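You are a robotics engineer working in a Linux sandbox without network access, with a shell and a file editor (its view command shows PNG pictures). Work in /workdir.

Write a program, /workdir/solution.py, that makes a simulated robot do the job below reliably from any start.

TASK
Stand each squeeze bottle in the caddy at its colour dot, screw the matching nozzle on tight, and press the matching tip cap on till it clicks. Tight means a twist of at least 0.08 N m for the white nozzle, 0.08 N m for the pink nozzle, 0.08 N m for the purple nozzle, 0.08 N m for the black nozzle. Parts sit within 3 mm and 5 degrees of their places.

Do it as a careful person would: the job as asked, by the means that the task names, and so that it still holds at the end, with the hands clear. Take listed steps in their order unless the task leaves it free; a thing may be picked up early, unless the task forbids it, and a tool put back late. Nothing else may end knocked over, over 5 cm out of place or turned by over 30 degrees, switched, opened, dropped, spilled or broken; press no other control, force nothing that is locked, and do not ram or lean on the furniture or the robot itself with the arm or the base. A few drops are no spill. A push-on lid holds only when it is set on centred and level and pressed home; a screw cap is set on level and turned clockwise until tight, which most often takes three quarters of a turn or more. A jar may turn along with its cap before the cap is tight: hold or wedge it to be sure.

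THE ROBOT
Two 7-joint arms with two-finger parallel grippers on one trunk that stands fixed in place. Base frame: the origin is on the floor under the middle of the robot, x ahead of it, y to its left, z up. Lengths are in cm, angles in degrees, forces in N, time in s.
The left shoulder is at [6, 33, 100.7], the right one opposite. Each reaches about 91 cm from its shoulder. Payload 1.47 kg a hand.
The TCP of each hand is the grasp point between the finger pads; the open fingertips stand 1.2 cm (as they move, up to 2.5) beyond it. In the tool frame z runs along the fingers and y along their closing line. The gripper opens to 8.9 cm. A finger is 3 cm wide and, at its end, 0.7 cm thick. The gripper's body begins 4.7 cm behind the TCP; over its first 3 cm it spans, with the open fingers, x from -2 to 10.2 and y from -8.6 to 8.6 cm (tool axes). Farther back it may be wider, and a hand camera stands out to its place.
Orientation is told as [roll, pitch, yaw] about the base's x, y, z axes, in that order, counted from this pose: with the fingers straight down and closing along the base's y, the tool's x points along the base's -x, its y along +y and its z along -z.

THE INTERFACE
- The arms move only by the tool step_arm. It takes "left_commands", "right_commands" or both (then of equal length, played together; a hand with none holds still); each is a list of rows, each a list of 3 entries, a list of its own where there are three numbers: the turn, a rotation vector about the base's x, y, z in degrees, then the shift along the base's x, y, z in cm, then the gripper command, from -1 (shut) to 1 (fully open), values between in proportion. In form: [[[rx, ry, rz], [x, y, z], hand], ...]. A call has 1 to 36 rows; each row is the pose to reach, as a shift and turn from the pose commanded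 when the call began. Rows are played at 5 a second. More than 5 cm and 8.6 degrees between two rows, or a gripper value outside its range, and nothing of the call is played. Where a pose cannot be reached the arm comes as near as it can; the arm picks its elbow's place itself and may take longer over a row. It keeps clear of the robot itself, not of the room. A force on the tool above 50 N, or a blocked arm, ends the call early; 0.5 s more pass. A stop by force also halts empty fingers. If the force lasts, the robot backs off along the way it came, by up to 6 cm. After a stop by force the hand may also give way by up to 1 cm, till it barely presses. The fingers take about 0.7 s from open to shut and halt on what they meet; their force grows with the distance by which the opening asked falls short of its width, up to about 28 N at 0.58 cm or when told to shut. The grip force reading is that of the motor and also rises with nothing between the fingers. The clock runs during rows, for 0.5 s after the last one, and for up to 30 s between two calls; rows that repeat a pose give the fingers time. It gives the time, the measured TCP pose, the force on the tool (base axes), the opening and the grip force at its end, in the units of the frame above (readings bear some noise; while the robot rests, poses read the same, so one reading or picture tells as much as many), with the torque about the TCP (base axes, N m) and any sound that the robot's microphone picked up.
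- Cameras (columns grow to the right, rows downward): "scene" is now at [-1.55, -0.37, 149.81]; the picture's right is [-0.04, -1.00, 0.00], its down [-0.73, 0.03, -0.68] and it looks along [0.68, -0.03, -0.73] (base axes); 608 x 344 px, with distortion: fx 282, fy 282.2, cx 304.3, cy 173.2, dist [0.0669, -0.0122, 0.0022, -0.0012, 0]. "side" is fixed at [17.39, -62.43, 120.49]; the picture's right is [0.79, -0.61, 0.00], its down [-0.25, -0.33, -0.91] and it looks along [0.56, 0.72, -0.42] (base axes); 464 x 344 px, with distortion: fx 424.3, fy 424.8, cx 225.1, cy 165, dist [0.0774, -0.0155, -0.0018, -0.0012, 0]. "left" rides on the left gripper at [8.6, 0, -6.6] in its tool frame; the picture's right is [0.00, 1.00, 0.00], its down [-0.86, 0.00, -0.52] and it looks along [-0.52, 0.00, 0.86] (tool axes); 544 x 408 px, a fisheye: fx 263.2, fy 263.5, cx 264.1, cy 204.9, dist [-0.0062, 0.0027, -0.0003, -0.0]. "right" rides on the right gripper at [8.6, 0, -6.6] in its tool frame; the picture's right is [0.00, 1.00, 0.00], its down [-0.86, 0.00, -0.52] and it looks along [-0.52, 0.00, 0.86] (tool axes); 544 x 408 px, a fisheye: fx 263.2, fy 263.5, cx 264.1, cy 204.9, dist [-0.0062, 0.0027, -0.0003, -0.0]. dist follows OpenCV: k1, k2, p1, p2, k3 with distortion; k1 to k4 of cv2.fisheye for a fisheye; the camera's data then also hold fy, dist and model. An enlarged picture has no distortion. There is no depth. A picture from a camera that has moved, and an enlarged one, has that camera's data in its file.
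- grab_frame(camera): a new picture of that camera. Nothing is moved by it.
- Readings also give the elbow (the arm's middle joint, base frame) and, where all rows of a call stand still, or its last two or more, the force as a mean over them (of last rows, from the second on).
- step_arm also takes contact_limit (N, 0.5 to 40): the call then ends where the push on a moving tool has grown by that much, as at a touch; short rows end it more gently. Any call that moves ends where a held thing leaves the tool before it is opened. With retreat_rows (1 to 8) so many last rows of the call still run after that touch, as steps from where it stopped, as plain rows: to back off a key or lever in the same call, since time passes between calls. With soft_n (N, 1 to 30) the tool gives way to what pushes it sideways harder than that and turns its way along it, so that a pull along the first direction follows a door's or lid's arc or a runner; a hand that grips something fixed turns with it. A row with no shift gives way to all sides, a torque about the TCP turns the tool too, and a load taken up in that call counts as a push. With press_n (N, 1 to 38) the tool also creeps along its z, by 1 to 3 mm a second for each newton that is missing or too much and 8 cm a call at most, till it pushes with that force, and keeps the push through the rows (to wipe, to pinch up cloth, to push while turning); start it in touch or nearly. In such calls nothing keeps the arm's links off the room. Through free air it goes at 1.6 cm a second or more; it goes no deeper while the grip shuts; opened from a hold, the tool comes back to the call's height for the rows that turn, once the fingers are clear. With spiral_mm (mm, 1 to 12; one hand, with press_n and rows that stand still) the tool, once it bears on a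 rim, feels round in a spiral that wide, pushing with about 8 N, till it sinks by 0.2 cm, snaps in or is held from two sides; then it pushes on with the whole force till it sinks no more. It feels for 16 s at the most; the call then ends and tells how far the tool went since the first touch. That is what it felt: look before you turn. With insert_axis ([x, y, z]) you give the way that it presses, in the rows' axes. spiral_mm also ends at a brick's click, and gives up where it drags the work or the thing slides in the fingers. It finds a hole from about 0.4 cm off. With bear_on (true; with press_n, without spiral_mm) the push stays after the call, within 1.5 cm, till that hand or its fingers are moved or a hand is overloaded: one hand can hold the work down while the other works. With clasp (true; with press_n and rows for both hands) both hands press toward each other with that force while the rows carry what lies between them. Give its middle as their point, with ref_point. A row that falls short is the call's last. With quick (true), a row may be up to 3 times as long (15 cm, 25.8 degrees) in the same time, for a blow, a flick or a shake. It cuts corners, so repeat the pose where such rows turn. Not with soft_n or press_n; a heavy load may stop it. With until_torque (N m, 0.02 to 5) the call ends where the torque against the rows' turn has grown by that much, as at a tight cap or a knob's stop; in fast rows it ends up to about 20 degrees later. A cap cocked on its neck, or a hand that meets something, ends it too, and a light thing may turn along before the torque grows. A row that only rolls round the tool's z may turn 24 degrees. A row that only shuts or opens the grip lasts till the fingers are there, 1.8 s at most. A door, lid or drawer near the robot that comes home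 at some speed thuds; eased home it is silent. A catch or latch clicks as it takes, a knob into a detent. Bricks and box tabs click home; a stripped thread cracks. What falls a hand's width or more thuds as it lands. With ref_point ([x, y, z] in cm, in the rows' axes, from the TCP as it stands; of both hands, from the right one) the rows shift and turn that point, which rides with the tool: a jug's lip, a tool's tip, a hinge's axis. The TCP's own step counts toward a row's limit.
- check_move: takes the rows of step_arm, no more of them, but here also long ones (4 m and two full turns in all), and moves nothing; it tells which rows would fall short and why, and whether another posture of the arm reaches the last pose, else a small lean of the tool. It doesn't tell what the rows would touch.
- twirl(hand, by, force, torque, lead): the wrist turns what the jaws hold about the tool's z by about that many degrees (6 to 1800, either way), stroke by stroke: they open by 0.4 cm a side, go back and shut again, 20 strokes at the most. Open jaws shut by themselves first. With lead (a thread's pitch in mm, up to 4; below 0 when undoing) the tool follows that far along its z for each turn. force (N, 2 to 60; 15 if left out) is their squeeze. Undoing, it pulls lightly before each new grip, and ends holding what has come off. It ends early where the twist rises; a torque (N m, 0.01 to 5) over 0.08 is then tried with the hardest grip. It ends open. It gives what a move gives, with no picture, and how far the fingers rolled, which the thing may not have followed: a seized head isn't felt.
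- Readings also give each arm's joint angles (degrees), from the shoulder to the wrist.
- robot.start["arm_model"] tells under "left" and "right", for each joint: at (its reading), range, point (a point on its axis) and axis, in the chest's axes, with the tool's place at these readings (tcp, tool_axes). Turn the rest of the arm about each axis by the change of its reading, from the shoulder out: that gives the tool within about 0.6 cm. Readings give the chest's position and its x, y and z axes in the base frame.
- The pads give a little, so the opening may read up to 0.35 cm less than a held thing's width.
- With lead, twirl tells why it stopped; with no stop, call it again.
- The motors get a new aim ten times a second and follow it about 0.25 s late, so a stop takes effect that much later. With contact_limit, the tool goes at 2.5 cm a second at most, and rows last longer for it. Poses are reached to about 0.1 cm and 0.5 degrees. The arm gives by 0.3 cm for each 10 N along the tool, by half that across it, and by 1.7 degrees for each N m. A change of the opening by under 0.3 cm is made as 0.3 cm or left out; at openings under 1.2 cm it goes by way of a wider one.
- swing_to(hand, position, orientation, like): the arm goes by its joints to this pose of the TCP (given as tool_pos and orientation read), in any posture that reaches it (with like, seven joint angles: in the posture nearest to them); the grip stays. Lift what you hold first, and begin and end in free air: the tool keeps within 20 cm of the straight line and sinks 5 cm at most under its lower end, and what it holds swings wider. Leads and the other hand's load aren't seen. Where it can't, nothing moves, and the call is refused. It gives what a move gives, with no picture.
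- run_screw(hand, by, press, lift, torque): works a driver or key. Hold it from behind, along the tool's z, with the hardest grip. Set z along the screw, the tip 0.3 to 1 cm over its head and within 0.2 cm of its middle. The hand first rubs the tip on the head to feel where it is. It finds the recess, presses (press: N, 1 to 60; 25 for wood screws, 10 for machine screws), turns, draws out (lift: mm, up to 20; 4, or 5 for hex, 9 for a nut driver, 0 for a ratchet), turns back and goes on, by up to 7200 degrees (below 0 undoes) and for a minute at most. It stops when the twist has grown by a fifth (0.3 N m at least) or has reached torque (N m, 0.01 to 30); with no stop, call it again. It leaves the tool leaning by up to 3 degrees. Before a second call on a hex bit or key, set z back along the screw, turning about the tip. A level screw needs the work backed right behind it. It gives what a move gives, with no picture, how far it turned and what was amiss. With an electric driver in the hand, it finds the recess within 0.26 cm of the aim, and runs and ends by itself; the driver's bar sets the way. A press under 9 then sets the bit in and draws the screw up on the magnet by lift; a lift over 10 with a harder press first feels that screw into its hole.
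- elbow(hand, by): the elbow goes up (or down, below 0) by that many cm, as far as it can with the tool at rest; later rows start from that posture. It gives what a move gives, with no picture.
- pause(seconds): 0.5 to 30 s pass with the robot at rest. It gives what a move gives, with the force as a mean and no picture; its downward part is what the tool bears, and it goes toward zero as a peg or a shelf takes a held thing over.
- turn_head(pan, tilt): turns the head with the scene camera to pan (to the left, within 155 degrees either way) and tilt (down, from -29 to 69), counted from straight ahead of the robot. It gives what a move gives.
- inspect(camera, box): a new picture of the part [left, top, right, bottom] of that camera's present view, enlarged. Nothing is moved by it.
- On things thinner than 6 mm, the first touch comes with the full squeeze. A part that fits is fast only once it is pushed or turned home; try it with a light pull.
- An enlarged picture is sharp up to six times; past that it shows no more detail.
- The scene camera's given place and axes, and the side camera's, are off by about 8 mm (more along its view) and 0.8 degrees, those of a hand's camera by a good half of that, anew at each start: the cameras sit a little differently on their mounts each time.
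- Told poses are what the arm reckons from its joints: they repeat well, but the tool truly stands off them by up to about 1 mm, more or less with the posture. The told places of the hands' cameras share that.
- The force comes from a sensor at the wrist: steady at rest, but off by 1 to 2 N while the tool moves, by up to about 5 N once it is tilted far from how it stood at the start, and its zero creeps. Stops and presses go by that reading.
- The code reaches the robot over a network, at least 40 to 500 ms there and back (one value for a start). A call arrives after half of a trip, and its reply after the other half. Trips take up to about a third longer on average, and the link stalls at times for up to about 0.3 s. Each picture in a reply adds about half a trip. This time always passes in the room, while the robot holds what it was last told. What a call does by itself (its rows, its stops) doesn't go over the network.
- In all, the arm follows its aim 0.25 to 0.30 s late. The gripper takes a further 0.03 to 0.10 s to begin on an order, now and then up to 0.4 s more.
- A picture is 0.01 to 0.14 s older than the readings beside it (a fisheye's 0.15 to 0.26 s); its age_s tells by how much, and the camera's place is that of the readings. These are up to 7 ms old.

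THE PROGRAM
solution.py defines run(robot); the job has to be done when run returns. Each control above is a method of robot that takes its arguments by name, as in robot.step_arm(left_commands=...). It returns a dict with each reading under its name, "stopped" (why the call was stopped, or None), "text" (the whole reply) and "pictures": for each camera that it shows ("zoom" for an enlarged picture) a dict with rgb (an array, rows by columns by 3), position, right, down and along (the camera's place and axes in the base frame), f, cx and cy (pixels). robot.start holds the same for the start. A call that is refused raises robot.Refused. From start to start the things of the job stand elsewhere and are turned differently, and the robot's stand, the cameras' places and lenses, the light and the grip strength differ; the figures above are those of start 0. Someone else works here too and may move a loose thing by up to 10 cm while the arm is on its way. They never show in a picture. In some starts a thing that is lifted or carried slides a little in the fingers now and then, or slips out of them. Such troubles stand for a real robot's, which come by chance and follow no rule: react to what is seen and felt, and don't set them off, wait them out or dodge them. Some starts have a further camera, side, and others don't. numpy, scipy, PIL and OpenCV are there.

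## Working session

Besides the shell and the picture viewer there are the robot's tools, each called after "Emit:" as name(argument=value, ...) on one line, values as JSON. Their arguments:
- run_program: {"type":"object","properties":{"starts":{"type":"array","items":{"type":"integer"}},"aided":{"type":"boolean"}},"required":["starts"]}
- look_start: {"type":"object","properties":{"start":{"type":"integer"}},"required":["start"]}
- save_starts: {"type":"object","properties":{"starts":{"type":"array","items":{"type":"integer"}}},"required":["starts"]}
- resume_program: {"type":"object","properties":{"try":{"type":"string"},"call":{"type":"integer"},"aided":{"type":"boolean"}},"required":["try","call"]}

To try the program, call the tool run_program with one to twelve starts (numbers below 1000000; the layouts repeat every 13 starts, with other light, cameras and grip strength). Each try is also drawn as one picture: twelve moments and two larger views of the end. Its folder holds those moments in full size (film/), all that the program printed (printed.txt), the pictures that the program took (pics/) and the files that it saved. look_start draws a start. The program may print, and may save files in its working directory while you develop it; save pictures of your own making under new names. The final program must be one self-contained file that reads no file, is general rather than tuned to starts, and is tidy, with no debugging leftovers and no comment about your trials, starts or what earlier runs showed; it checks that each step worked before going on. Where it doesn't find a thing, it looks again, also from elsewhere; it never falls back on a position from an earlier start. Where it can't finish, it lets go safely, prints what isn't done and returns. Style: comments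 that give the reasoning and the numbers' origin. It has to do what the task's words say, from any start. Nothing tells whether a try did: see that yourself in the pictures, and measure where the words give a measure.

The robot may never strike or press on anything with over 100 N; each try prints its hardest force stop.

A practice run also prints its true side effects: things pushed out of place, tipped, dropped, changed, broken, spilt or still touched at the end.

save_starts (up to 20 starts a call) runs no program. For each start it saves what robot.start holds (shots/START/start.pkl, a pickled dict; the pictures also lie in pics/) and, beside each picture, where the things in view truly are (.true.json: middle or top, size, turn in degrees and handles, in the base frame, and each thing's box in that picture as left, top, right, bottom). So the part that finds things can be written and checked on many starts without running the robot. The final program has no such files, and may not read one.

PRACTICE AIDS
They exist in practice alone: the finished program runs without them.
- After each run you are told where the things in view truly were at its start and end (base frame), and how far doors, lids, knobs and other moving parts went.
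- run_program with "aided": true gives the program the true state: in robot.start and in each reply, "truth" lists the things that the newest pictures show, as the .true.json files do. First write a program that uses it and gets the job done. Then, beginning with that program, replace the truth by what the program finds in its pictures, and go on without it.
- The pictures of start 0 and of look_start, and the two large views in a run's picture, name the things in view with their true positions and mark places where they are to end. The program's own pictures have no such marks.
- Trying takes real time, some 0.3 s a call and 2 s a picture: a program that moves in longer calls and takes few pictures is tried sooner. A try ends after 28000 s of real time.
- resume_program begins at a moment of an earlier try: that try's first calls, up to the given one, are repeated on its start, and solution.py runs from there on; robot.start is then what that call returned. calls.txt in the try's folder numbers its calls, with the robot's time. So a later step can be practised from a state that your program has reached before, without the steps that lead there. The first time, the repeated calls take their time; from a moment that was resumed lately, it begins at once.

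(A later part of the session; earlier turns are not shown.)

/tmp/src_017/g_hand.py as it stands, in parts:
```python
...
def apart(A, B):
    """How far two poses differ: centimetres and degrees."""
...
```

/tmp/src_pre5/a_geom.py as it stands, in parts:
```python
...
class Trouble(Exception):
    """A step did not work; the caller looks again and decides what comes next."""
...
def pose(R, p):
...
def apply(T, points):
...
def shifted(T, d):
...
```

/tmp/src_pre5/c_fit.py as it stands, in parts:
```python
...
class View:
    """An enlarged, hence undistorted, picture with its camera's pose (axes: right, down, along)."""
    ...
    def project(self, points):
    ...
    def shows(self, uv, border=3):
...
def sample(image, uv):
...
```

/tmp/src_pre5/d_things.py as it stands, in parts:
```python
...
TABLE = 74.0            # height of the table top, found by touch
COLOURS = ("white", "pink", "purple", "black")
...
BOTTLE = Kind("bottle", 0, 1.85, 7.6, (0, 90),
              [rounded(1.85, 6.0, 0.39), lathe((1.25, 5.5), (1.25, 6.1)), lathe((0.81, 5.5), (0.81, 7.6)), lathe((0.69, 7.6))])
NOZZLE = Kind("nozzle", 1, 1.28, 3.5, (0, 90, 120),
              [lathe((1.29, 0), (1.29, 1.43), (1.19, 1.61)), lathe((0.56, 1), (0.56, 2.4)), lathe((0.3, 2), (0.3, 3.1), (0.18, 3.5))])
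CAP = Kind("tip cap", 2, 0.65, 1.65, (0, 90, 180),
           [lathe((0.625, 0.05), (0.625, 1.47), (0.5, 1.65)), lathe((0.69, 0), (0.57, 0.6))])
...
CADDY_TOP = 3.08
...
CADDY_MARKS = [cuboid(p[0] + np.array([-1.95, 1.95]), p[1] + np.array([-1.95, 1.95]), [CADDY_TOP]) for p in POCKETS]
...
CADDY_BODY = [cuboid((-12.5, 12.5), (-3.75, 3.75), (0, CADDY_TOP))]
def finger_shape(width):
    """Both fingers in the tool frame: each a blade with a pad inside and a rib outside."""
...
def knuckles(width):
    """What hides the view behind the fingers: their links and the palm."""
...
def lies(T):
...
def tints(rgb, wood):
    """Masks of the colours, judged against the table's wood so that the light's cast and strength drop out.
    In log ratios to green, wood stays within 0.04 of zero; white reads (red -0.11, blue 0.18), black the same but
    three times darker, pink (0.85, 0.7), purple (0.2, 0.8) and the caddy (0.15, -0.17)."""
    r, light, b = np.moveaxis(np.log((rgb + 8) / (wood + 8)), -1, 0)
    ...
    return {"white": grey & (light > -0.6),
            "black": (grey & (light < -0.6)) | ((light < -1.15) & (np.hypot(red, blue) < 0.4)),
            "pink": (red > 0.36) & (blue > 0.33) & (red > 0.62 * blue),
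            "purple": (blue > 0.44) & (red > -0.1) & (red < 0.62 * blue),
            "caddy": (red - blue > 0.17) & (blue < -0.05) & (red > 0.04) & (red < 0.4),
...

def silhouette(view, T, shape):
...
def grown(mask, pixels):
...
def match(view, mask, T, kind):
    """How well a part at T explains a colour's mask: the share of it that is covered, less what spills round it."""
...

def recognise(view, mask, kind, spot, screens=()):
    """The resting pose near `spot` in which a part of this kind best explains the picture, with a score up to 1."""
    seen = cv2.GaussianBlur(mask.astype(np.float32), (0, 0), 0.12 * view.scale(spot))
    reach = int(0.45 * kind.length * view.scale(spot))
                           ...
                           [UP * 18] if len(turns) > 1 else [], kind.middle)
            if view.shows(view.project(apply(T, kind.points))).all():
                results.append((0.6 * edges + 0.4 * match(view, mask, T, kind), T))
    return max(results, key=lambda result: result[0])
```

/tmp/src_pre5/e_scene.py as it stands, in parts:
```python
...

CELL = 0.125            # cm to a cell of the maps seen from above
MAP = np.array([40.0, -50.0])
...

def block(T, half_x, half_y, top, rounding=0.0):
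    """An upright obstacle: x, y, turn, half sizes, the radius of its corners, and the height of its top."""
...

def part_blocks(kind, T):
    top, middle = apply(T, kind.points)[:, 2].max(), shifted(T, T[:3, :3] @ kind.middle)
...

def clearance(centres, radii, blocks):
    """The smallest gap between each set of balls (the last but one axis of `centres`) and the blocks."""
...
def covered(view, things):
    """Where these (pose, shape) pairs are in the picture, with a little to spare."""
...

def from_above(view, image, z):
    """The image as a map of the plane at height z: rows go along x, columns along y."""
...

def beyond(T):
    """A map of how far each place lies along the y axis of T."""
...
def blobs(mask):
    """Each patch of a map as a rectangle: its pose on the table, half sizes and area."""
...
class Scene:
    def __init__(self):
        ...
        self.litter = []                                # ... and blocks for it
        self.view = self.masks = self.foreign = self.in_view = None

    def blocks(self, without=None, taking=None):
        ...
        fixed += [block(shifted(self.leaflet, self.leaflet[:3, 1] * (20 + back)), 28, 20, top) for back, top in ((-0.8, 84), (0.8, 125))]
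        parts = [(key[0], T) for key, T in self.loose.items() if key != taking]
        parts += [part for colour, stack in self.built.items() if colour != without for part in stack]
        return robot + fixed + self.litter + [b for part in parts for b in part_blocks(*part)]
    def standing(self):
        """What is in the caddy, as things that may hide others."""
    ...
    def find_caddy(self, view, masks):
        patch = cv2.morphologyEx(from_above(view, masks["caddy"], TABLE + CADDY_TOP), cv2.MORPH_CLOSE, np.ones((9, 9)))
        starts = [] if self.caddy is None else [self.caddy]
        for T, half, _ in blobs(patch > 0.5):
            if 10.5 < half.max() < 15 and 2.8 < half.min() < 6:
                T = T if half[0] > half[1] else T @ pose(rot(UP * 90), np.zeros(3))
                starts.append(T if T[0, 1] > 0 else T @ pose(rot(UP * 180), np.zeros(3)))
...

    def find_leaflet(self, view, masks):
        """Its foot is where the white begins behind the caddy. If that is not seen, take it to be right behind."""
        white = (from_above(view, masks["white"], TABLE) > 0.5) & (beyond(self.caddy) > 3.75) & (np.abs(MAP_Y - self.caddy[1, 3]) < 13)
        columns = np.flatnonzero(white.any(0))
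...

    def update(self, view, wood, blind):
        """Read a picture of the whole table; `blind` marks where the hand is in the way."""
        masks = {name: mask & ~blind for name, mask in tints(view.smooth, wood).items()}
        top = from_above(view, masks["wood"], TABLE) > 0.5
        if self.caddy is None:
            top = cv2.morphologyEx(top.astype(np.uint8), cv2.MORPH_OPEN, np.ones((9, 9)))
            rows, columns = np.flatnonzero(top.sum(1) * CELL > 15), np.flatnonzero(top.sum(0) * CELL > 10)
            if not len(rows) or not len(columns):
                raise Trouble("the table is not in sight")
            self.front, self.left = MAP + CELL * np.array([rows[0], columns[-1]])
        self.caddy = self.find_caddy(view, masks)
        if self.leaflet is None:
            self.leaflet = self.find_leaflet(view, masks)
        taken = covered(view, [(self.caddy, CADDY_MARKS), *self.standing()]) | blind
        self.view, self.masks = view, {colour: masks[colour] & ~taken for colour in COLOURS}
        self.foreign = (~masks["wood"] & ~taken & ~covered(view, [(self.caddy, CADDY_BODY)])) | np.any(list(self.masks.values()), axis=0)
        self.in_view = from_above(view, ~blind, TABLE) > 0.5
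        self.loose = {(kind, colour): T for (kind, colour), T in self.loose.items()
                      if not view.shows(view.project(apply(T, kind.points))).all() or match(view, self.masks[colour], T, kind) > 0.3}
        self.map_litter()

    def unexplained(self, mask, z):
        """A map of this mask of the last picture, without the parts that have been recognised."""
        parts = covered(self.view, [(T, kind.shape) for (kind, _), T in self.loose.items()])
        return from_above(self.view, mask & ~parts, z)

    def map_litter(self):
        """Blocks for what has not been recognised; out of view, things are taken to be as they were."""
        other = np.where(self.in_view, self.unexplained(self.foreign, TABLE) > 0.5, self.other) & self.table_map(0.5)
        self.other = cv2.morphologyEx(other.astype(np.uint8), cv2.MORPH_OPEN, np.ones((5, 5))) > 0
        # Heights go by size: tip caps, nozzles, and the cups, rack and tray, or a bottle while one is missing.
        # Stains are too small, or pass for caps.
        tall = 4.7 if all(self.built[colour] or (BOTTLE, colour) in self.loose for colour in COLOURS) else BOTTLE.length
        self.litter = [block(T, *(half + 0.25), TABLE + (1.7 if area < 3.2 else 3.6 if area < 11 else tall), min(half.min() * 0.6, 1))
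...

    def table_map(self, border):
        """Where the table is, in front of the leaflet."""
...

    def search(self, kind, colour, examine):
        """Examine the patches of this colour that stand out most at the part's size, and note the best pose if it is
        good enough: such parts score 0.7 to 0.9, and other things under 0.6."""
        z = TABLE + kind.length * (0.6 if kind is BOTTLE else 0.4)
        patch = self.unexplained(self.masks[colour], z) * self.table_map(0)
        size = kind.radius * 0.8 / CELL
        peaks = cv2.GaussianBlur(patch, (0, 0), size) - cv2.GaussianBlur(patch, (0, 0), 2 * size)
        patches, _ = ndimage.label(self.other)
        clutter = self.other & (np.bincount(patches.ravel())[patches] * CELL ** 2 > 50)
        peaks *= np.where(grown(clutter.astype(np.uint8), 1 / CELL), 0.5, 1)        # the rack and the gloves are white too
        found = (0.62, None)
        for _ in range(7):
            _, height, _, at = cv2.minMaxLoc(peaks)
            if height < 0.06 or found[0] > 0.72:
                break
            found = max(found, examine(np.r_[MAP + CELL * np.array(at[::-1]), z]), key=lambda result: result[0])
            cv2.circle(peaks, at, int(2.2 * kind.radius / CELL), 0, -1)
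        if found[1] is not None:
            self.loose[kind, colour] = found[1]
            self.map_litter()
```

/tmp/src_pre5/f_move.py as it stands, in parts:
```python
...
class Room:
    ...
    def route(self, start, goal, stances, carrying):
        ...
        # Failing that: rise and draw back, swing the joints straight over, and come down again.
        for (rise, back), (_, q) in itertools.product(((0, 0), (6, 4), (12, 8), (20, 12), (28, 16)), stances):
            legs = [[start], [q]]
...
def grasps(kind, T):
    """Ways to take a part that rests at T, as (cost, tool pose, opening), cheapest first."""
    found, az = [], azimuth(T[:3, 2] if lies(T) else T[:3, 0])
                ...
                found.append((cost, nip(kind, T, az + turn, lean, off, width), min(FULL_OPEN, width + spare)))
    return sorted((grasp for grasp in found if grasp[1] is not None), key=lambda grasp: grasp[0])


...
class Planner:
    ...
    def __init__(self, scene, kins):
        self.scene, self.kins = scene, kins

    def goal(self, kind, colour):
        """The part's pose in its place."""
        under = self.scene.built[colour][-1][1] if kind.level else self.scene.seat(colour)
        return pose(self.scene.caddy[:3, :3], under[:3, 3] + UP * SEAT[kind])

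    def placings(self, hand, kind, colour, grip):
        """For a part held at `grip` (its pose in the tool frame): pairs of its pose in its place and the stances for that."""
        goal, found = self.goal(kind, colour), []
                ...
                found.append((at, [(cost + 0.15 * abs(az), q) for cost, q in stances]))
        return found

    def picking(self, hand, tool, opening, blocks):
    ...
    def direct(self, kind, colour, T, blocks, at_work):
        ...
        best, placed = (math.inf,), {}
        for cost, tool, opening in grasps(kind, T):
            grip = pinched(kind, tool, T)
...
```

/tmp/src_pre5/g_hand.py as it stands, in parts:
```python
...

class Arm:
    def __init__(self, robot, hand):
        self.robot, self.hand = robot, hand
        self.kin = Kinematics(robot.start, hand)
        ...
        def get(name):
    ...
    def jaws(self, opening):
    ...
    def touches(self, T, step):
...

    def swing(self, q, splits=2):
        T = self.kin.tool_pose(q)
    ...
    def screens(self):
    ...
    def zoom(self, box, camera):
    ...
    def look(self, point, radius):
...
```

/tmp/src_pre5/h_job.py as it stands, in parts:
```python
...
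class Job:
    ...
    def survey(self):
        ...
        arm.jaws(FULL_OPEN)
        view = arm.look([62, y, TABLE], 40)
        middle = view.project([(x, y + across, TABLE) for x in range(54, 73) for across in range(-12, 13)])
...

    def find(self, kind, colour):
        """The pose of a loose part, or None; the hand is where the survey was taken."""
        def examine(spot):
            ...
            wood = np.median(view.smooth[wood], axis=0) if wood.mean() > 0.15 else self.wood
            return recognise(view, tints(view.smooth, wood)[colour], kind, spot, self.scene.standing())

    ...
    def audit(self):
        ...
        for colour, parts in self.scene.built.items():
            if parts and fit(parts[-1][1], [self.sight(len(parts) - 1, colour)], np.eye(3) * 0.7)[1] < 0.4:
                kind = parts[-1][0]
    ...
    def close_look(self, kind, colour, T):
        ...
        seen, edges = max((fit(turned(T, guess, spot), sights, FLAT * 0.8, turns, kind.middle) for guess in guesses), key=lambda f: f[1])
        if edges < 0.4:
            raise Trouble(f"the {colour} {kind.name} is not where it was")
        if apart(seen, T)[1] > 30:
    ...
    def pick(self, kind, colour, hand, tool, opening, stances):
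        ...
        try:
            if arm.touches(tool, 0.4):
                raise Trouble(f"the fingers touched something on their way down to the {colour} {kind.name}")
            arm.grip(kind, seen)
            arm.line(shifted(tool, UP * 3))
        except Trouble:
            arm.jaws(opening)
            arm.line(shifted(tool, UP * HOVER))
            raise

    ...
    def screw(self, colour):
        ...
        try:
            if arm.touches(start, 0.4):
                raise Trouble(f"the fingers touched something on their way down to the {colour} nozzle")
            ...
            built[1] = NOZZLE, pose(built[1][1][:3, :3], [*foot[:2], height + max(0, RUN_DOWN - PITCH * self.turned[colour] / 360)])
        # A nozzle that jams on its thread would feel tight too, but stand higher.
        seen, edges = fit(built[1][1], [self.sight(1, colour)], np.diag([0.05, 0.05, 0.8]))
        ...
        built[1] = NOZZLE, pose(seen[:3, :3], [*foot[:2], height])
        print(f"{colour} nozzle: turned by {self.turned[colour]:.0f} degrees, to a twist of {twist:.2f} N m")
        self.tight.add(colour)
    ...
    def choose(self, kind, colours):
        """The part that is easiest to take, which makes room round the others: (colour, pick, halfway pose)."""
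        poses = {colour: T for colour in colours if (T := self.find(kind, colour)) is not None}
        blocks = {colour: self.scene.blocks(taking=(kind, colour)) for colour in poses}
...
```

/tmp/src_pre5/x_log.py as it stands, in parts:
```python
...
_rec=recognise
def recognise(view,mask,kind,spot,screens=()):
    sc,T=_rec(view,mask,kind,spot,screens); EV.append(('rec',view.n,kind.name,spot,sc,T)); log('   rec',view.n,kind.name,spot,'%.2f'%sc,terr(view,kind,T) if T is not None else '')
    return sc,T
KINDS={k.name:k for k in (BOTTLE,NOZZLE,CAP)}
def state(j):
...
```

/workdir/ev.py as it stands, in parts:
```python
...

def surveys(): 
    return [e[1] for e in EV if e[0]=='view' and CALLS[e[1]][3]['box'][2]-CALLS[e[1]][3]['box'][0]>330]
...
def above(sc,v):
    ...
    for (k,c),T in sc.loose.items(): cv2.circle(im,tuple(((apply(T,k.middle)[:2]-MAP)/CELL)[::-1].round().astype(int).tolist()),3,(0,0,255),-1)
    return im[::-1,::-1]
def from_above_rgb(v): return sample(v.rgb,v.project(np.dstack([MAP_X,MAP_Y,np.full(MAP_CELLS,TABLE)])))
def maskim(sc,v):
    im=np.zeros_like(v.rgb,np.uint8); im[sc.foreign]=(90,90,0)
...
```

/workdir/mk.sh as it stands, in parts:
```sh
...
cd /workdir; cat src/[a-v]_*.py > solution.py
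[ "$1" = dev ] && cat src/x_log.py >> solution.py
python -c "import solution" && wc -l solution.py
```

```bash
cd /workdir && python - <<'E'
from ed import edit
edit('src/d_things.py',
('''    three times darker, pink (0.85, 0.7), purple (0.2, 0.8) and the caddy (0.15, -0.17)."""''',
 '''    three times darker, pink (0.85, 0.7), purple (0.2, 0.8) and the caddy (0.15, -0.17). A top that mirrors the lamp
    reads half as deep in colour, and a black one nearly as light as shaded white, so the masks overlap."""'''),
('(grey & (light < -0.6))','(grey & (light < -0.3))'),
('(red > 0.36) & (blue > 0.33) & (red','(red > 0.22) & (blue > 0.3) & (red'),
('(blue > 0.44) & (red > -0.1)','(blue > 0.38) & (red > -0.1)'),
('''def recognise(view, mask, kind, spot, screens=()):
    """The resting pose near `spot` in which a part of this kind best explains the picture, with a score up to 1."""
    seen = cv2.GaussianBlur(mask.astype(np.float32),''','''def recognise(view, masks, kind, colour, spot, screens):
    """The resting pose near `spot` in which this part best explains the picture, with a score up to 1."""
    seen = cv2.GaussianBlur(masks[colour].astype(np.float32),'''),
('''            if view.shows(view.project(apply(T, kind.points))).all():
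                results.append((0.6 * edges + 0.4 * match(view, mask, T, kind), T))
''','''            matches = {name: match(view, masks[name], T, kind) for name in COLOURS}
            if view.shows(view.project(apply(T, kind.points))).all() and max(matches, key=matches.get) == colour:
                results.append((0.6 * edges + 0.4 * matches[colour], T))
'''))
edit('src/e_scene.py',
(('CELL = 0.125','def block('),'''CELL = 0.1              # cm to a cell of the map, a picture from above whose rows go along x and columns along y
MAP = np.array([40.0, -45.0])
MAP_CELLS = (580, 1000)
MAP_X, MAP_Y = np.indices(MAP_CELLS) * CELL + MAP[:, None, None]


def mosaic(views):
    """Join pictures from one place into a map, and tell where they cover it. Each has its own exposure, so it is
    matched to the others where they overlap."""
    rgb, shown = np.zeros((*MAP_CELLS, 3)), np.zeros(MAP_CELLS, bool)
    for view in views:
        uv = view.project(np.dstack([MAP_X, MAP_Y, np.full(MAP_CELLS, TABLE)]))
        tile, inside = sample(view.rgb, uv), view.shows(uv, 1)
        gain = np.median((rgb + 1)[shown & inside] / (tile + 1)[shown & inside], axis=0) if (shown & inside).any() else 1
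        rgb, shown = np.where(shown[..., None], rgb, tile * gain), shown | inside
    eye = views[0].eye
    cy, cx = (eye[:2] - MAP) / CELL
    return View({"rgb": rgb, "f": (eye[2] - TABLE) / CELL, "cx": cx, "cy": cy}, pose([[0, 1, 0], [1, 0, 0], [0, 0, -1]], eye)), shown


'''),
(('def part_blocks(','def clearance('),'''def part_blocks(kind, T, spare=0.0):
    top, middle = apply(T, kind.points)[:, 2].max(), shifted(T, T[:3, :3] @ kind.middle)
    if lies(T):
        return [block(middle, kind.length / 2 + spare, kind.radius + spare, top, spare)]
    # Each step's half width, the radius of its corners, and how far under the top it ends.
    steps = {BOTTLE: [(1.85, 0.39, 1.5), (0.9, 0.9, 0)], NOZZLE: [(1.3, 1.3, 1.9), (0.56, 0.56, 0)], CAP: [(0.69, 0.69, 0)]}
    return [block(T, half + spare, half + spare, top - lower, corner + spare) for half, corner, lower in steps[kind]]


'''),
(('def from_above(','def beyond('),''),
('''        self.view = self.masks = self.foreign = self.in_view = None
''','''        self.view = self.blind = None                   # the latest map, and where it shows nothing of the table
        self.masks = self.foreign = None                # where it shows each colour, and anything but wood
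'''),
('''        parts = [(key[0], T) for key, T in self.loose.items() if key != taking]
''','''        parts = [(key[0], T, 0.2) for key, T in self.loose.items() if key != taking]        # these were seen from afar
'''),
('''        patch = cv2.morphologyEx(from_above(view, masks["caddy"], TABLE + CADDY_TOP), cv2.MORPH_CLOSE, np.ones((9, 9)))
''','''        patch = cv2.morphologyEx(masks["caddy"].astype(np.uint8), cv2.MORPH_CLOSE, np.ones((11, 11)))
'''),
('''        for T, half, _ in blobs(patch > 0.5):
            if 10.5 < half.max() < 15 and 2.8 < half.min() < 6:
                T = T if''','''        for T, half, _ in blobs(patch):
            if 11 < half.max() < 16.5 and 3 < half.min() < 6.5:
                T[:2, 3] = view.locate(view.project(T[:3, 3]), TABLE + CADDY_TOP)[:2]
                T = T if'''),
('def find_leaflet(self, view, masks):','def find_leaflet(self, masks):'),
('(from_above(view, masks["white"], TABLE) > 0.5) &','masks["white"] &'),
(('    def update(self','    def table_map('),'''    def update(self, view, wood, blind):
        """Read a new map of the table."""
        masks = {name: mask & ~blind for name, mask in tints(view.smooth, wood).items()}
        if self.caddy is None:
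            top = cv2.morphologyEx(masks["wood"].astype(np.uint8), cv2.MORPH_OPEN, np.ones((11, 11)))
            rows, columns = np.flatnonzero(top.sum(1) * CELL > 15), np.flatnonzero(top.sum(0) * CELL > 10)
            if not len(rows) or not len(columns):
                raise Trouble("the table is not in sight")
            self.front, self.left = MAP + CELL * np.array([rows[0], columns[-1]])
        self.caddy = self.find_caddy(view, masks)
        if self.leaflet is None:
            self.leaflet = self.find_leaflet(masks)
        taken = covered(view, [(self.caddy, CADDY_MARKS), *self.standing()]) | blind
        self.view, self.blind, self.masks = view, blind, {colour: masks[colour] & ~taken for colour in COLOURS}
        self.foreign = (~masks["wood"] & ~taken & ~covered(view, [(self.caddy, CADDY_BODY)])) | np.any(list(self.masks.values()), axis=0)
        self.loose = {(kind, colour): T for (kind, colour), T in self.loose.items() if match(view, self.masks[colour], T, kind) > 0.35}
        self.map_litter()

    def unexplained(self, mask):
        """The mask without the parts that have been recognised."""
        return mask & ~covered(self.view, [(T, kind.shape) for (kind, _), T in self.loose.items()])

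    def map_litter(self):
        """Blocks for what has not been recognised; out of view, things are taken to be as they were."""
        other = np.where(self.blind, self.other, self.unexplained(self.foreign)) & self.table_map(0.5)
        self.other = cv2.morphologyEx(other.astype(np.uint8), cv2.MORPH_OPEN, np.ones((5, 5))) > 0
        # Heights go by size: tip caps, nozzles, and the cups, rack and tray, or a bottle while one is missing.
        # Stains are too small, or pass for caps.
        tall = 4.7 if all(self.built[colour] or (BOTTLE, colour) in self.loose for colour in COLOURS) else BOTTLE.length
        self.litter = [block(T, *(half + 0.25), TABLE + (1.7 if area < 3.2 else 3.6 if area < 11 else tall), min(half.min() * 0.6, 1))
                       for T, half, area in blobs(self.other) if area > 0.7]

'''),
(('    def search(self',None),'''    def search(self, kind, colour, examine):
        """Examine the patches of this colour that stand out most at the part's size, and note the best pose if it is
        good enough: such parts score 0.65 to 0.95, and other things under 0.55."""
        patch = self.unexplained(self.masks[colour]) & self.table_map(0)
        size = kind.radius * 0.85 / CELL
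        peaks = np.subtract(*(cv2.GaussianBlur(patch.astype(np.float32), (0, 0), s) for s in (size, 2 * size)))
        labels, _ = ndimage.label(patch)
        large = patch & (np.bincount(labels.ravel())[labels] * CELL ** 2 > 50)
        peaks *= np.where(grown(large.astype(np.uint8), 1 / CELL), 0.5, 1)        # the rack and the gloves are white too
        found = (0.58, None)
        for _ in range(7):
            _, height, _, at = cv2.minMaxLoc(peaks)
            if height < 0.06 or found[0] > 0.72:
                break
            found = max(found, examine(self.view.locate(np.array(at), TABLE + kind.length / 2)), key=lambda result: result[0])
            cv2.circle(peaks, at, int(2.2 * kind.radius / CELL), 0, -1)
        if found[1] is not None:
            self.loose[kind, colour] = found[1]
            self.map_litter()


'''))
edit('src/f_move.py',
('((0, 0), (6, 4), (12, 8), (20, 12), (28, 16)), stances','((0, 0), (5, 0), (6, 4), (12, 0), (12, 8), (20, 12), (28, 16)), stances'),
('''        self.scene, self.kins = scene, kins
''','''        self.scene, self.kins = scene, kins
        self.failed = []            # tool poses at which a grasp did not work

    def grasps(self, kind, T):
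        """The ways to take a part, cheapest first; those that have failed count as dearer."""
        found = [(cost + 30 * sum(np.all(np.less(apart(tool, bad), (1, 10))) for bad in self.failed), tool, opening)
                 for cost, tool, opening in grasps(kind, T) if tool is not None]
        return sorted(found, key=lambda grasp: grasp[0])
'''),
('in grasps(kind, T):','in self.grasps(kind, T):'),
('''    """Ways to take a part that rests at T, as (cost, tool pose, opening), cheapest first."""''','''    """Ways to take a part that rests at T, as (cost, tool pose or None, opening)."""'''),
('''    return sorted((grasp for grasp in found if grasp[1] is not None), key=lambda grasp: grasp[0])
''','''    return found
'''))
edit('src/g_hand.py',
('''

class Arm:''','''# Two overlapping boxes of the picture that show the whole table from over its front, at 10 pixels to the centimetre.
SURVEY_BOXES = [(74, 10, 289, 242), (239, 10, 454, 242)]


class Arm:'''))
edit('src/h_job.py',
(('        view = arm.look([62, y','    def find('),'''        view, shown = mosaic([arm.zoom(box, arm.T @ arm.mount) for box in SURVEY_BOXES])
        self.wood = np.median(view.smooth[(np.abs(MAP_X - 63) < 9) & (np.abs(MAP_Y - y) < 12)], axis=0)
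        scene.update(view, self.wood, ~shown | covered(view, arm.screens()))
        if self.in_doubt:
            self.audit()
        for kind, colour in itertools.product((BOTTLE, NOZZLE, CAP), COLOURS):     # large parts first, as they may hide small ones
            if len(scene.built[colour]) <= kind.level:
                self.find(kind, colour)

'''),
('tints(view.smooth, wood)[colour], kind, spot,','tints(view.smooth, wood), kind, colour, spot,'),
('np.eye(3) * 0.7)[1] < 0.4:','np.eye(3) * 0.7)[1] < 0.3:'),
('        if edges < 0.4:\n','        if edges < 0.35:\n'),
('''            if arm.touches(tool, 0.4):
                raise''','''            if not arm.lands(tool):
                raise'''),
('''        except Trouble:
            arm.jaws(opening)
''','''        except Trouble:
            self.planner.failed.append(tool)
            arm.jaws(opening)
'''),
('if arm.touches(start, 0.4):','if not arm.lands(start):'),
(('        # A nozzle that jams on','        print(f"{colour} nozzle: turned'),'''        # A nozzle that jams on its thread would feel tight too, but after fewer turns, and stand higher.
        seen, edges = fit(built[1][1], [self.sight(1, colour)], np.diag([0.2, 0.2, 0.8]))
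        if edges < 0.3 or (seen[2, 3] > height + RUN_DOWN / 2 and built[1][1][2, 3] > height + RUN_DOWN / 4):
            raise Trouble(f"the {colour} nozzle is not seen right down on its bottle")
        built[1] = NOZZLE, pose(seen[:3, :3], [*foot[:2], height])
'''),
('{colour: T for colour in colours if (T := self.find(kind, colour)) is not None}','{colour: self.scene.loose[kind, colour] for colour in colours if (kind, colour) in self.scene.loose}'))
edit('src/g_hand.py',('''    def swing(self''','''    def lands(self, T):
        """Go down to T, and tell whether the way was clear. A touch in the last 0.3 cm is only the surface under the fingertips."""
        return not self.touches(T, 0.4) or self.T[2, 3] - T[2, 3] < 0.3

    def swing(self'''))
edit('src/x_log.py',
('''def recognise(view,mask,kind,spot,screens=()):
    sc,T=_rec(view,mask,kind,spot,screens); EV.append(('rec',view.n,kind.name,spot,sc,T)); log('   rec',view.n,kind.name,''',
'''def recognise(view,mask,kind,colour,spot,screens=()):
    sc,T=_rec(view,mask,kind,colour,spot,screens); EV.append(('rec',view.n,kind.name,spot,sc,T,colour)); log('   rec',view.n,colour,kind.name,'''),
('''KINDS={k.name''','''_mos=mosaic
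def mosaic(views):
    v,s=_mos(views); v.n=-views[-1].n; v.truth=views[0].truth+views[1].truth; EV.append(('mosaic',views[-1].n)); return v,s
KINDS={k.name'''))
edit('ev.py',(('def surveys():','def maskim'),'''def surveys(): return [e[1] for e in EV if e[0]=='mosaic']
def redo(n):
    """scene just after the survey pictures ending at call n"""
    sc,kins,st=scene_at(n); a,b=view(n-1),view(n); v,shown=mosaic([a,b]); y=v.eye[1]; v.truth=a.truth+b.truth
    wood=np.median(v.smooth[(np.abs(MAP_X-63)<9)&(np.abs(MAP_Y-y)<12)],axis=0)
    sc.update(v,wood,~shown|covered(v,[(a.T,finger_shape(a.width)+knuckles(a.width))])); return sc,v,wood
def above(sc,v):
    im=(255*(v.rgb.clip(0,255)/255)**.8).astype(np.uint8).copy(); im[sc.blind]//=3
    for b in sc.litter:
        box=cv2.boxPoints(((b[0],b[1]),(2*b[3],2*b[4]),b[2])); cv2.polylines(im,[((box-MAP)/CELL)[:,::-1].round().astype(np.int32)],True,(255,0,0) if b[6]>78 else (0,160,0))
    for (k,c),T in sc.loose.items(): cv2.drawContours(im,cv2.findContours(silhouette(v,T,k.shape),0,1)[0],-1,(0,255,255))
    return im[::-1,::-1]
'''),('    return im\n','    return im[::-1,::-1]\n') if False else ('def maskim','def maskim'))
E
./mk.sh dev; tail -c 700 /tmp/t9.txt; grep -c NOROUTE /tmp/t9.txt; grep -n "^$" src/e_scene.py | tail -3; cat t17.py | head -30
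```

```text
1749 solution.py
 l48 75>70 4] pun:r16/l60/2,4 [r l48 30>70 4] whn:r17/l60/4,4 [r l48 60>70 2] bln:l33/l90/3,3 [r l48 75>70 3] pit:r12/l90/8,3 wht:r16/l90/7,10 put:r19/l90/6,4 blt:l26/l90/4,8
7 20s pib:r3/l48/3,1 pub:r4/l48/3,3^3 blb:r9/l48/5,3 whb:r15/l58/4,2 whn:r10/l78/3,4 [r l48 60>70 11] pin:r11/l78/4,4 [r l48 60>70 9] bln:r15/l78/3,6 [r l48 75>70 12] pun:l25/l78/5,5 [r l48 75>70 3] wht:r10/l48/8,2 blt:r12/l90/3,4 put:r22/l90/9,10 pit:r24/l90/9,8
8 17s pub:r6/l48/3,2 whb:l10/l48/3,1 pib:l23/l38/3,3 blb:r32/l58/6,2 pin:r12/l78/6,5 [l l48 30>70 4] pun:l13/l70/3,6 [l l48 15>70 5] bln:l18/l60/5,4 [r l48 60>70 4] whn:l45/l90/4,4 [l l48 15>70 10] put:l8/l90/3,3 pit:l13/l90/5,4 blt:l16/l90/6,4 wht:l15/l90/7,5
0
178:
198:
199:
exec(open('t9.py').read().split("def sim")[0])
def mc(s,seed,N):
    rng=np.random.default_rng(seed*100+s); st=pickle.load(open(f'shots/{s}/start.pkl','rb')); th=layout(s)
    kins={h:Kinematics(st,h) for h in ('right','left')}; sc=Scene(); cup=max(th['green dosing cup'],key=lambda t:t['centre'][1])['centre']
    sc.front=cup[0]-6.2; sc.left=cup[1]+52.3; c=th['bottle caddy'][0]; sc.caddy=pose(rot(UP*c['yaw']),[*c['centre'][:2],74]); sc.pocket=dict(zip(COLOURS,range(4))); sc.leaflet=pose(rot(UP*-90),[c['centre'][0]+7,c['centre'][1],74])
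    sc.litter=[region(cup[0]-2.5,cup[0]+2.5,-90,cup[1]+2.5,78.7),region(cup[0]+4.5,cup[0]+11,-90,cup[1]-1,78.7),region(cup[0]+13,cup[0]+36,-90,cup[1]-.5,78.7)]
    parts={}
    for k,n in ((BOTTLE,'squeeze bottle'),(NOZZLE,'nozzle'),(CAP,'tip cap')):
        for col in COLOURS:
            t=th[f'{col} {n}'][0]; parts[k,col]=k.resting(t['centre'],t['yaw'],0 if t['tilt']<45 else 90)
    P=Planner(sc,kins)
    for i in range(N):
        k=BOTTLE if seed>=10 else (BOTTLE,NOZZLE,CAP)[i%3]; sc.pocket=dict(zip(COLOURS,rng.permutation(4))); sc.built={c:[] for c in COLOURS}
        for kk in (BOTTLE,NOZZLE,CAP)[:k.level]:
            for c in COLOURS: sc.built[c].append((kk,P.goal(kk,c)))
        sc.loose={key:T for key,T in parts.items() if key[0].level>=k.level and key!=(k,'pink')}
        wall=rng.random()<.35; tilt=rng.choice(k.tilts,p=[.2,.8] if k is BOTTLE else [.15,.6,.25] if k is NOZZLE else [.15,.7,.15]); bl=sc.blocks(); obst=[b for b in bl if b[6]>74.5]
        while True:
            xy=np.array([rng.uniform(sc.front+3,sc.caddy[0,3]-3),rng.uniform(sc.left-47,sc.left-4)]); az=rng.uniform(0,360)
            if wall: xy=apply(sc.caddy,[rng.uniform(-12,12),-3.75-rng.uniform(0,4),0])[:2]
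            T=k.resting(xy,az,tilt); g=clearance(apply(T,k.points),0,obst)
            if g>0 and (not wall or g<.3): break
        for c in COLOURS:
            if c!='pink': del sc.loose[k,c]; sc.built[c].append((k,P.goal(k,c)))
        bl=sc.blocks()
        t=time.time(); r=P.direct(k,'pink',T,bl,'left'); how=f'direct {r[0]:.0f}'
        if r[0]==math.inf: r=P.detour(k,'pink',T,bl); how='detour '+('ends' if abs(pinched(k,r[1],T)[1,2])>.7 else '') if r else 'STUCK'
        print(s,k.name[:3],tilt,'wall' if wall else 'free',xy.round(0),round(az),'gap %.1f'%g,how,'%.0fs'%(time.time()-t),flush=True)
for s in map(int,sys.argv[3:]): mc(s,int(sys.argv[1]),int(sys.argv[2]))
```

```bash
cd /workdir && cat >> src/x_log.py <<'E'

if len(LIMIT)>2:
    def work(j):
        for t in range(LIMIT[2]):
            j.troubles=t; j.scene.loose={}; n=N[0]
            try: j.survey()
            except Trouble as e: print('trouble',e); continue
            EV.append(('state',N[0],'end',state(j))); out=[]
            for k,c in itertools.product((BOTTLE,NOZZLE,CAP),COLOURS):
                T=j.scene.loose.get((k,c)); t=TR.get(f"{c} {k.name.replace('bottle','squeeze bottle')}")
                if T is None: out.append(f'{c} {k.name} MISSING')
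                elif t and (math.dist(apply(T,k.middle),t['centre'])>.6 or lies(T)!=(t['tilt']>45)): out.append(f"{c} {k.name} OFF {apply(T,k.middle)-t['centre']}")
            print(N[0]-n,'calls',out)
    Job.work=work; Job.park=lambda j,f=Job.park: f(j) if j.arm.hand=='left' else None
E
echo "400 900 3" > limit.txt && ./mk.sh dev
```

```text
1763 solution.py
```

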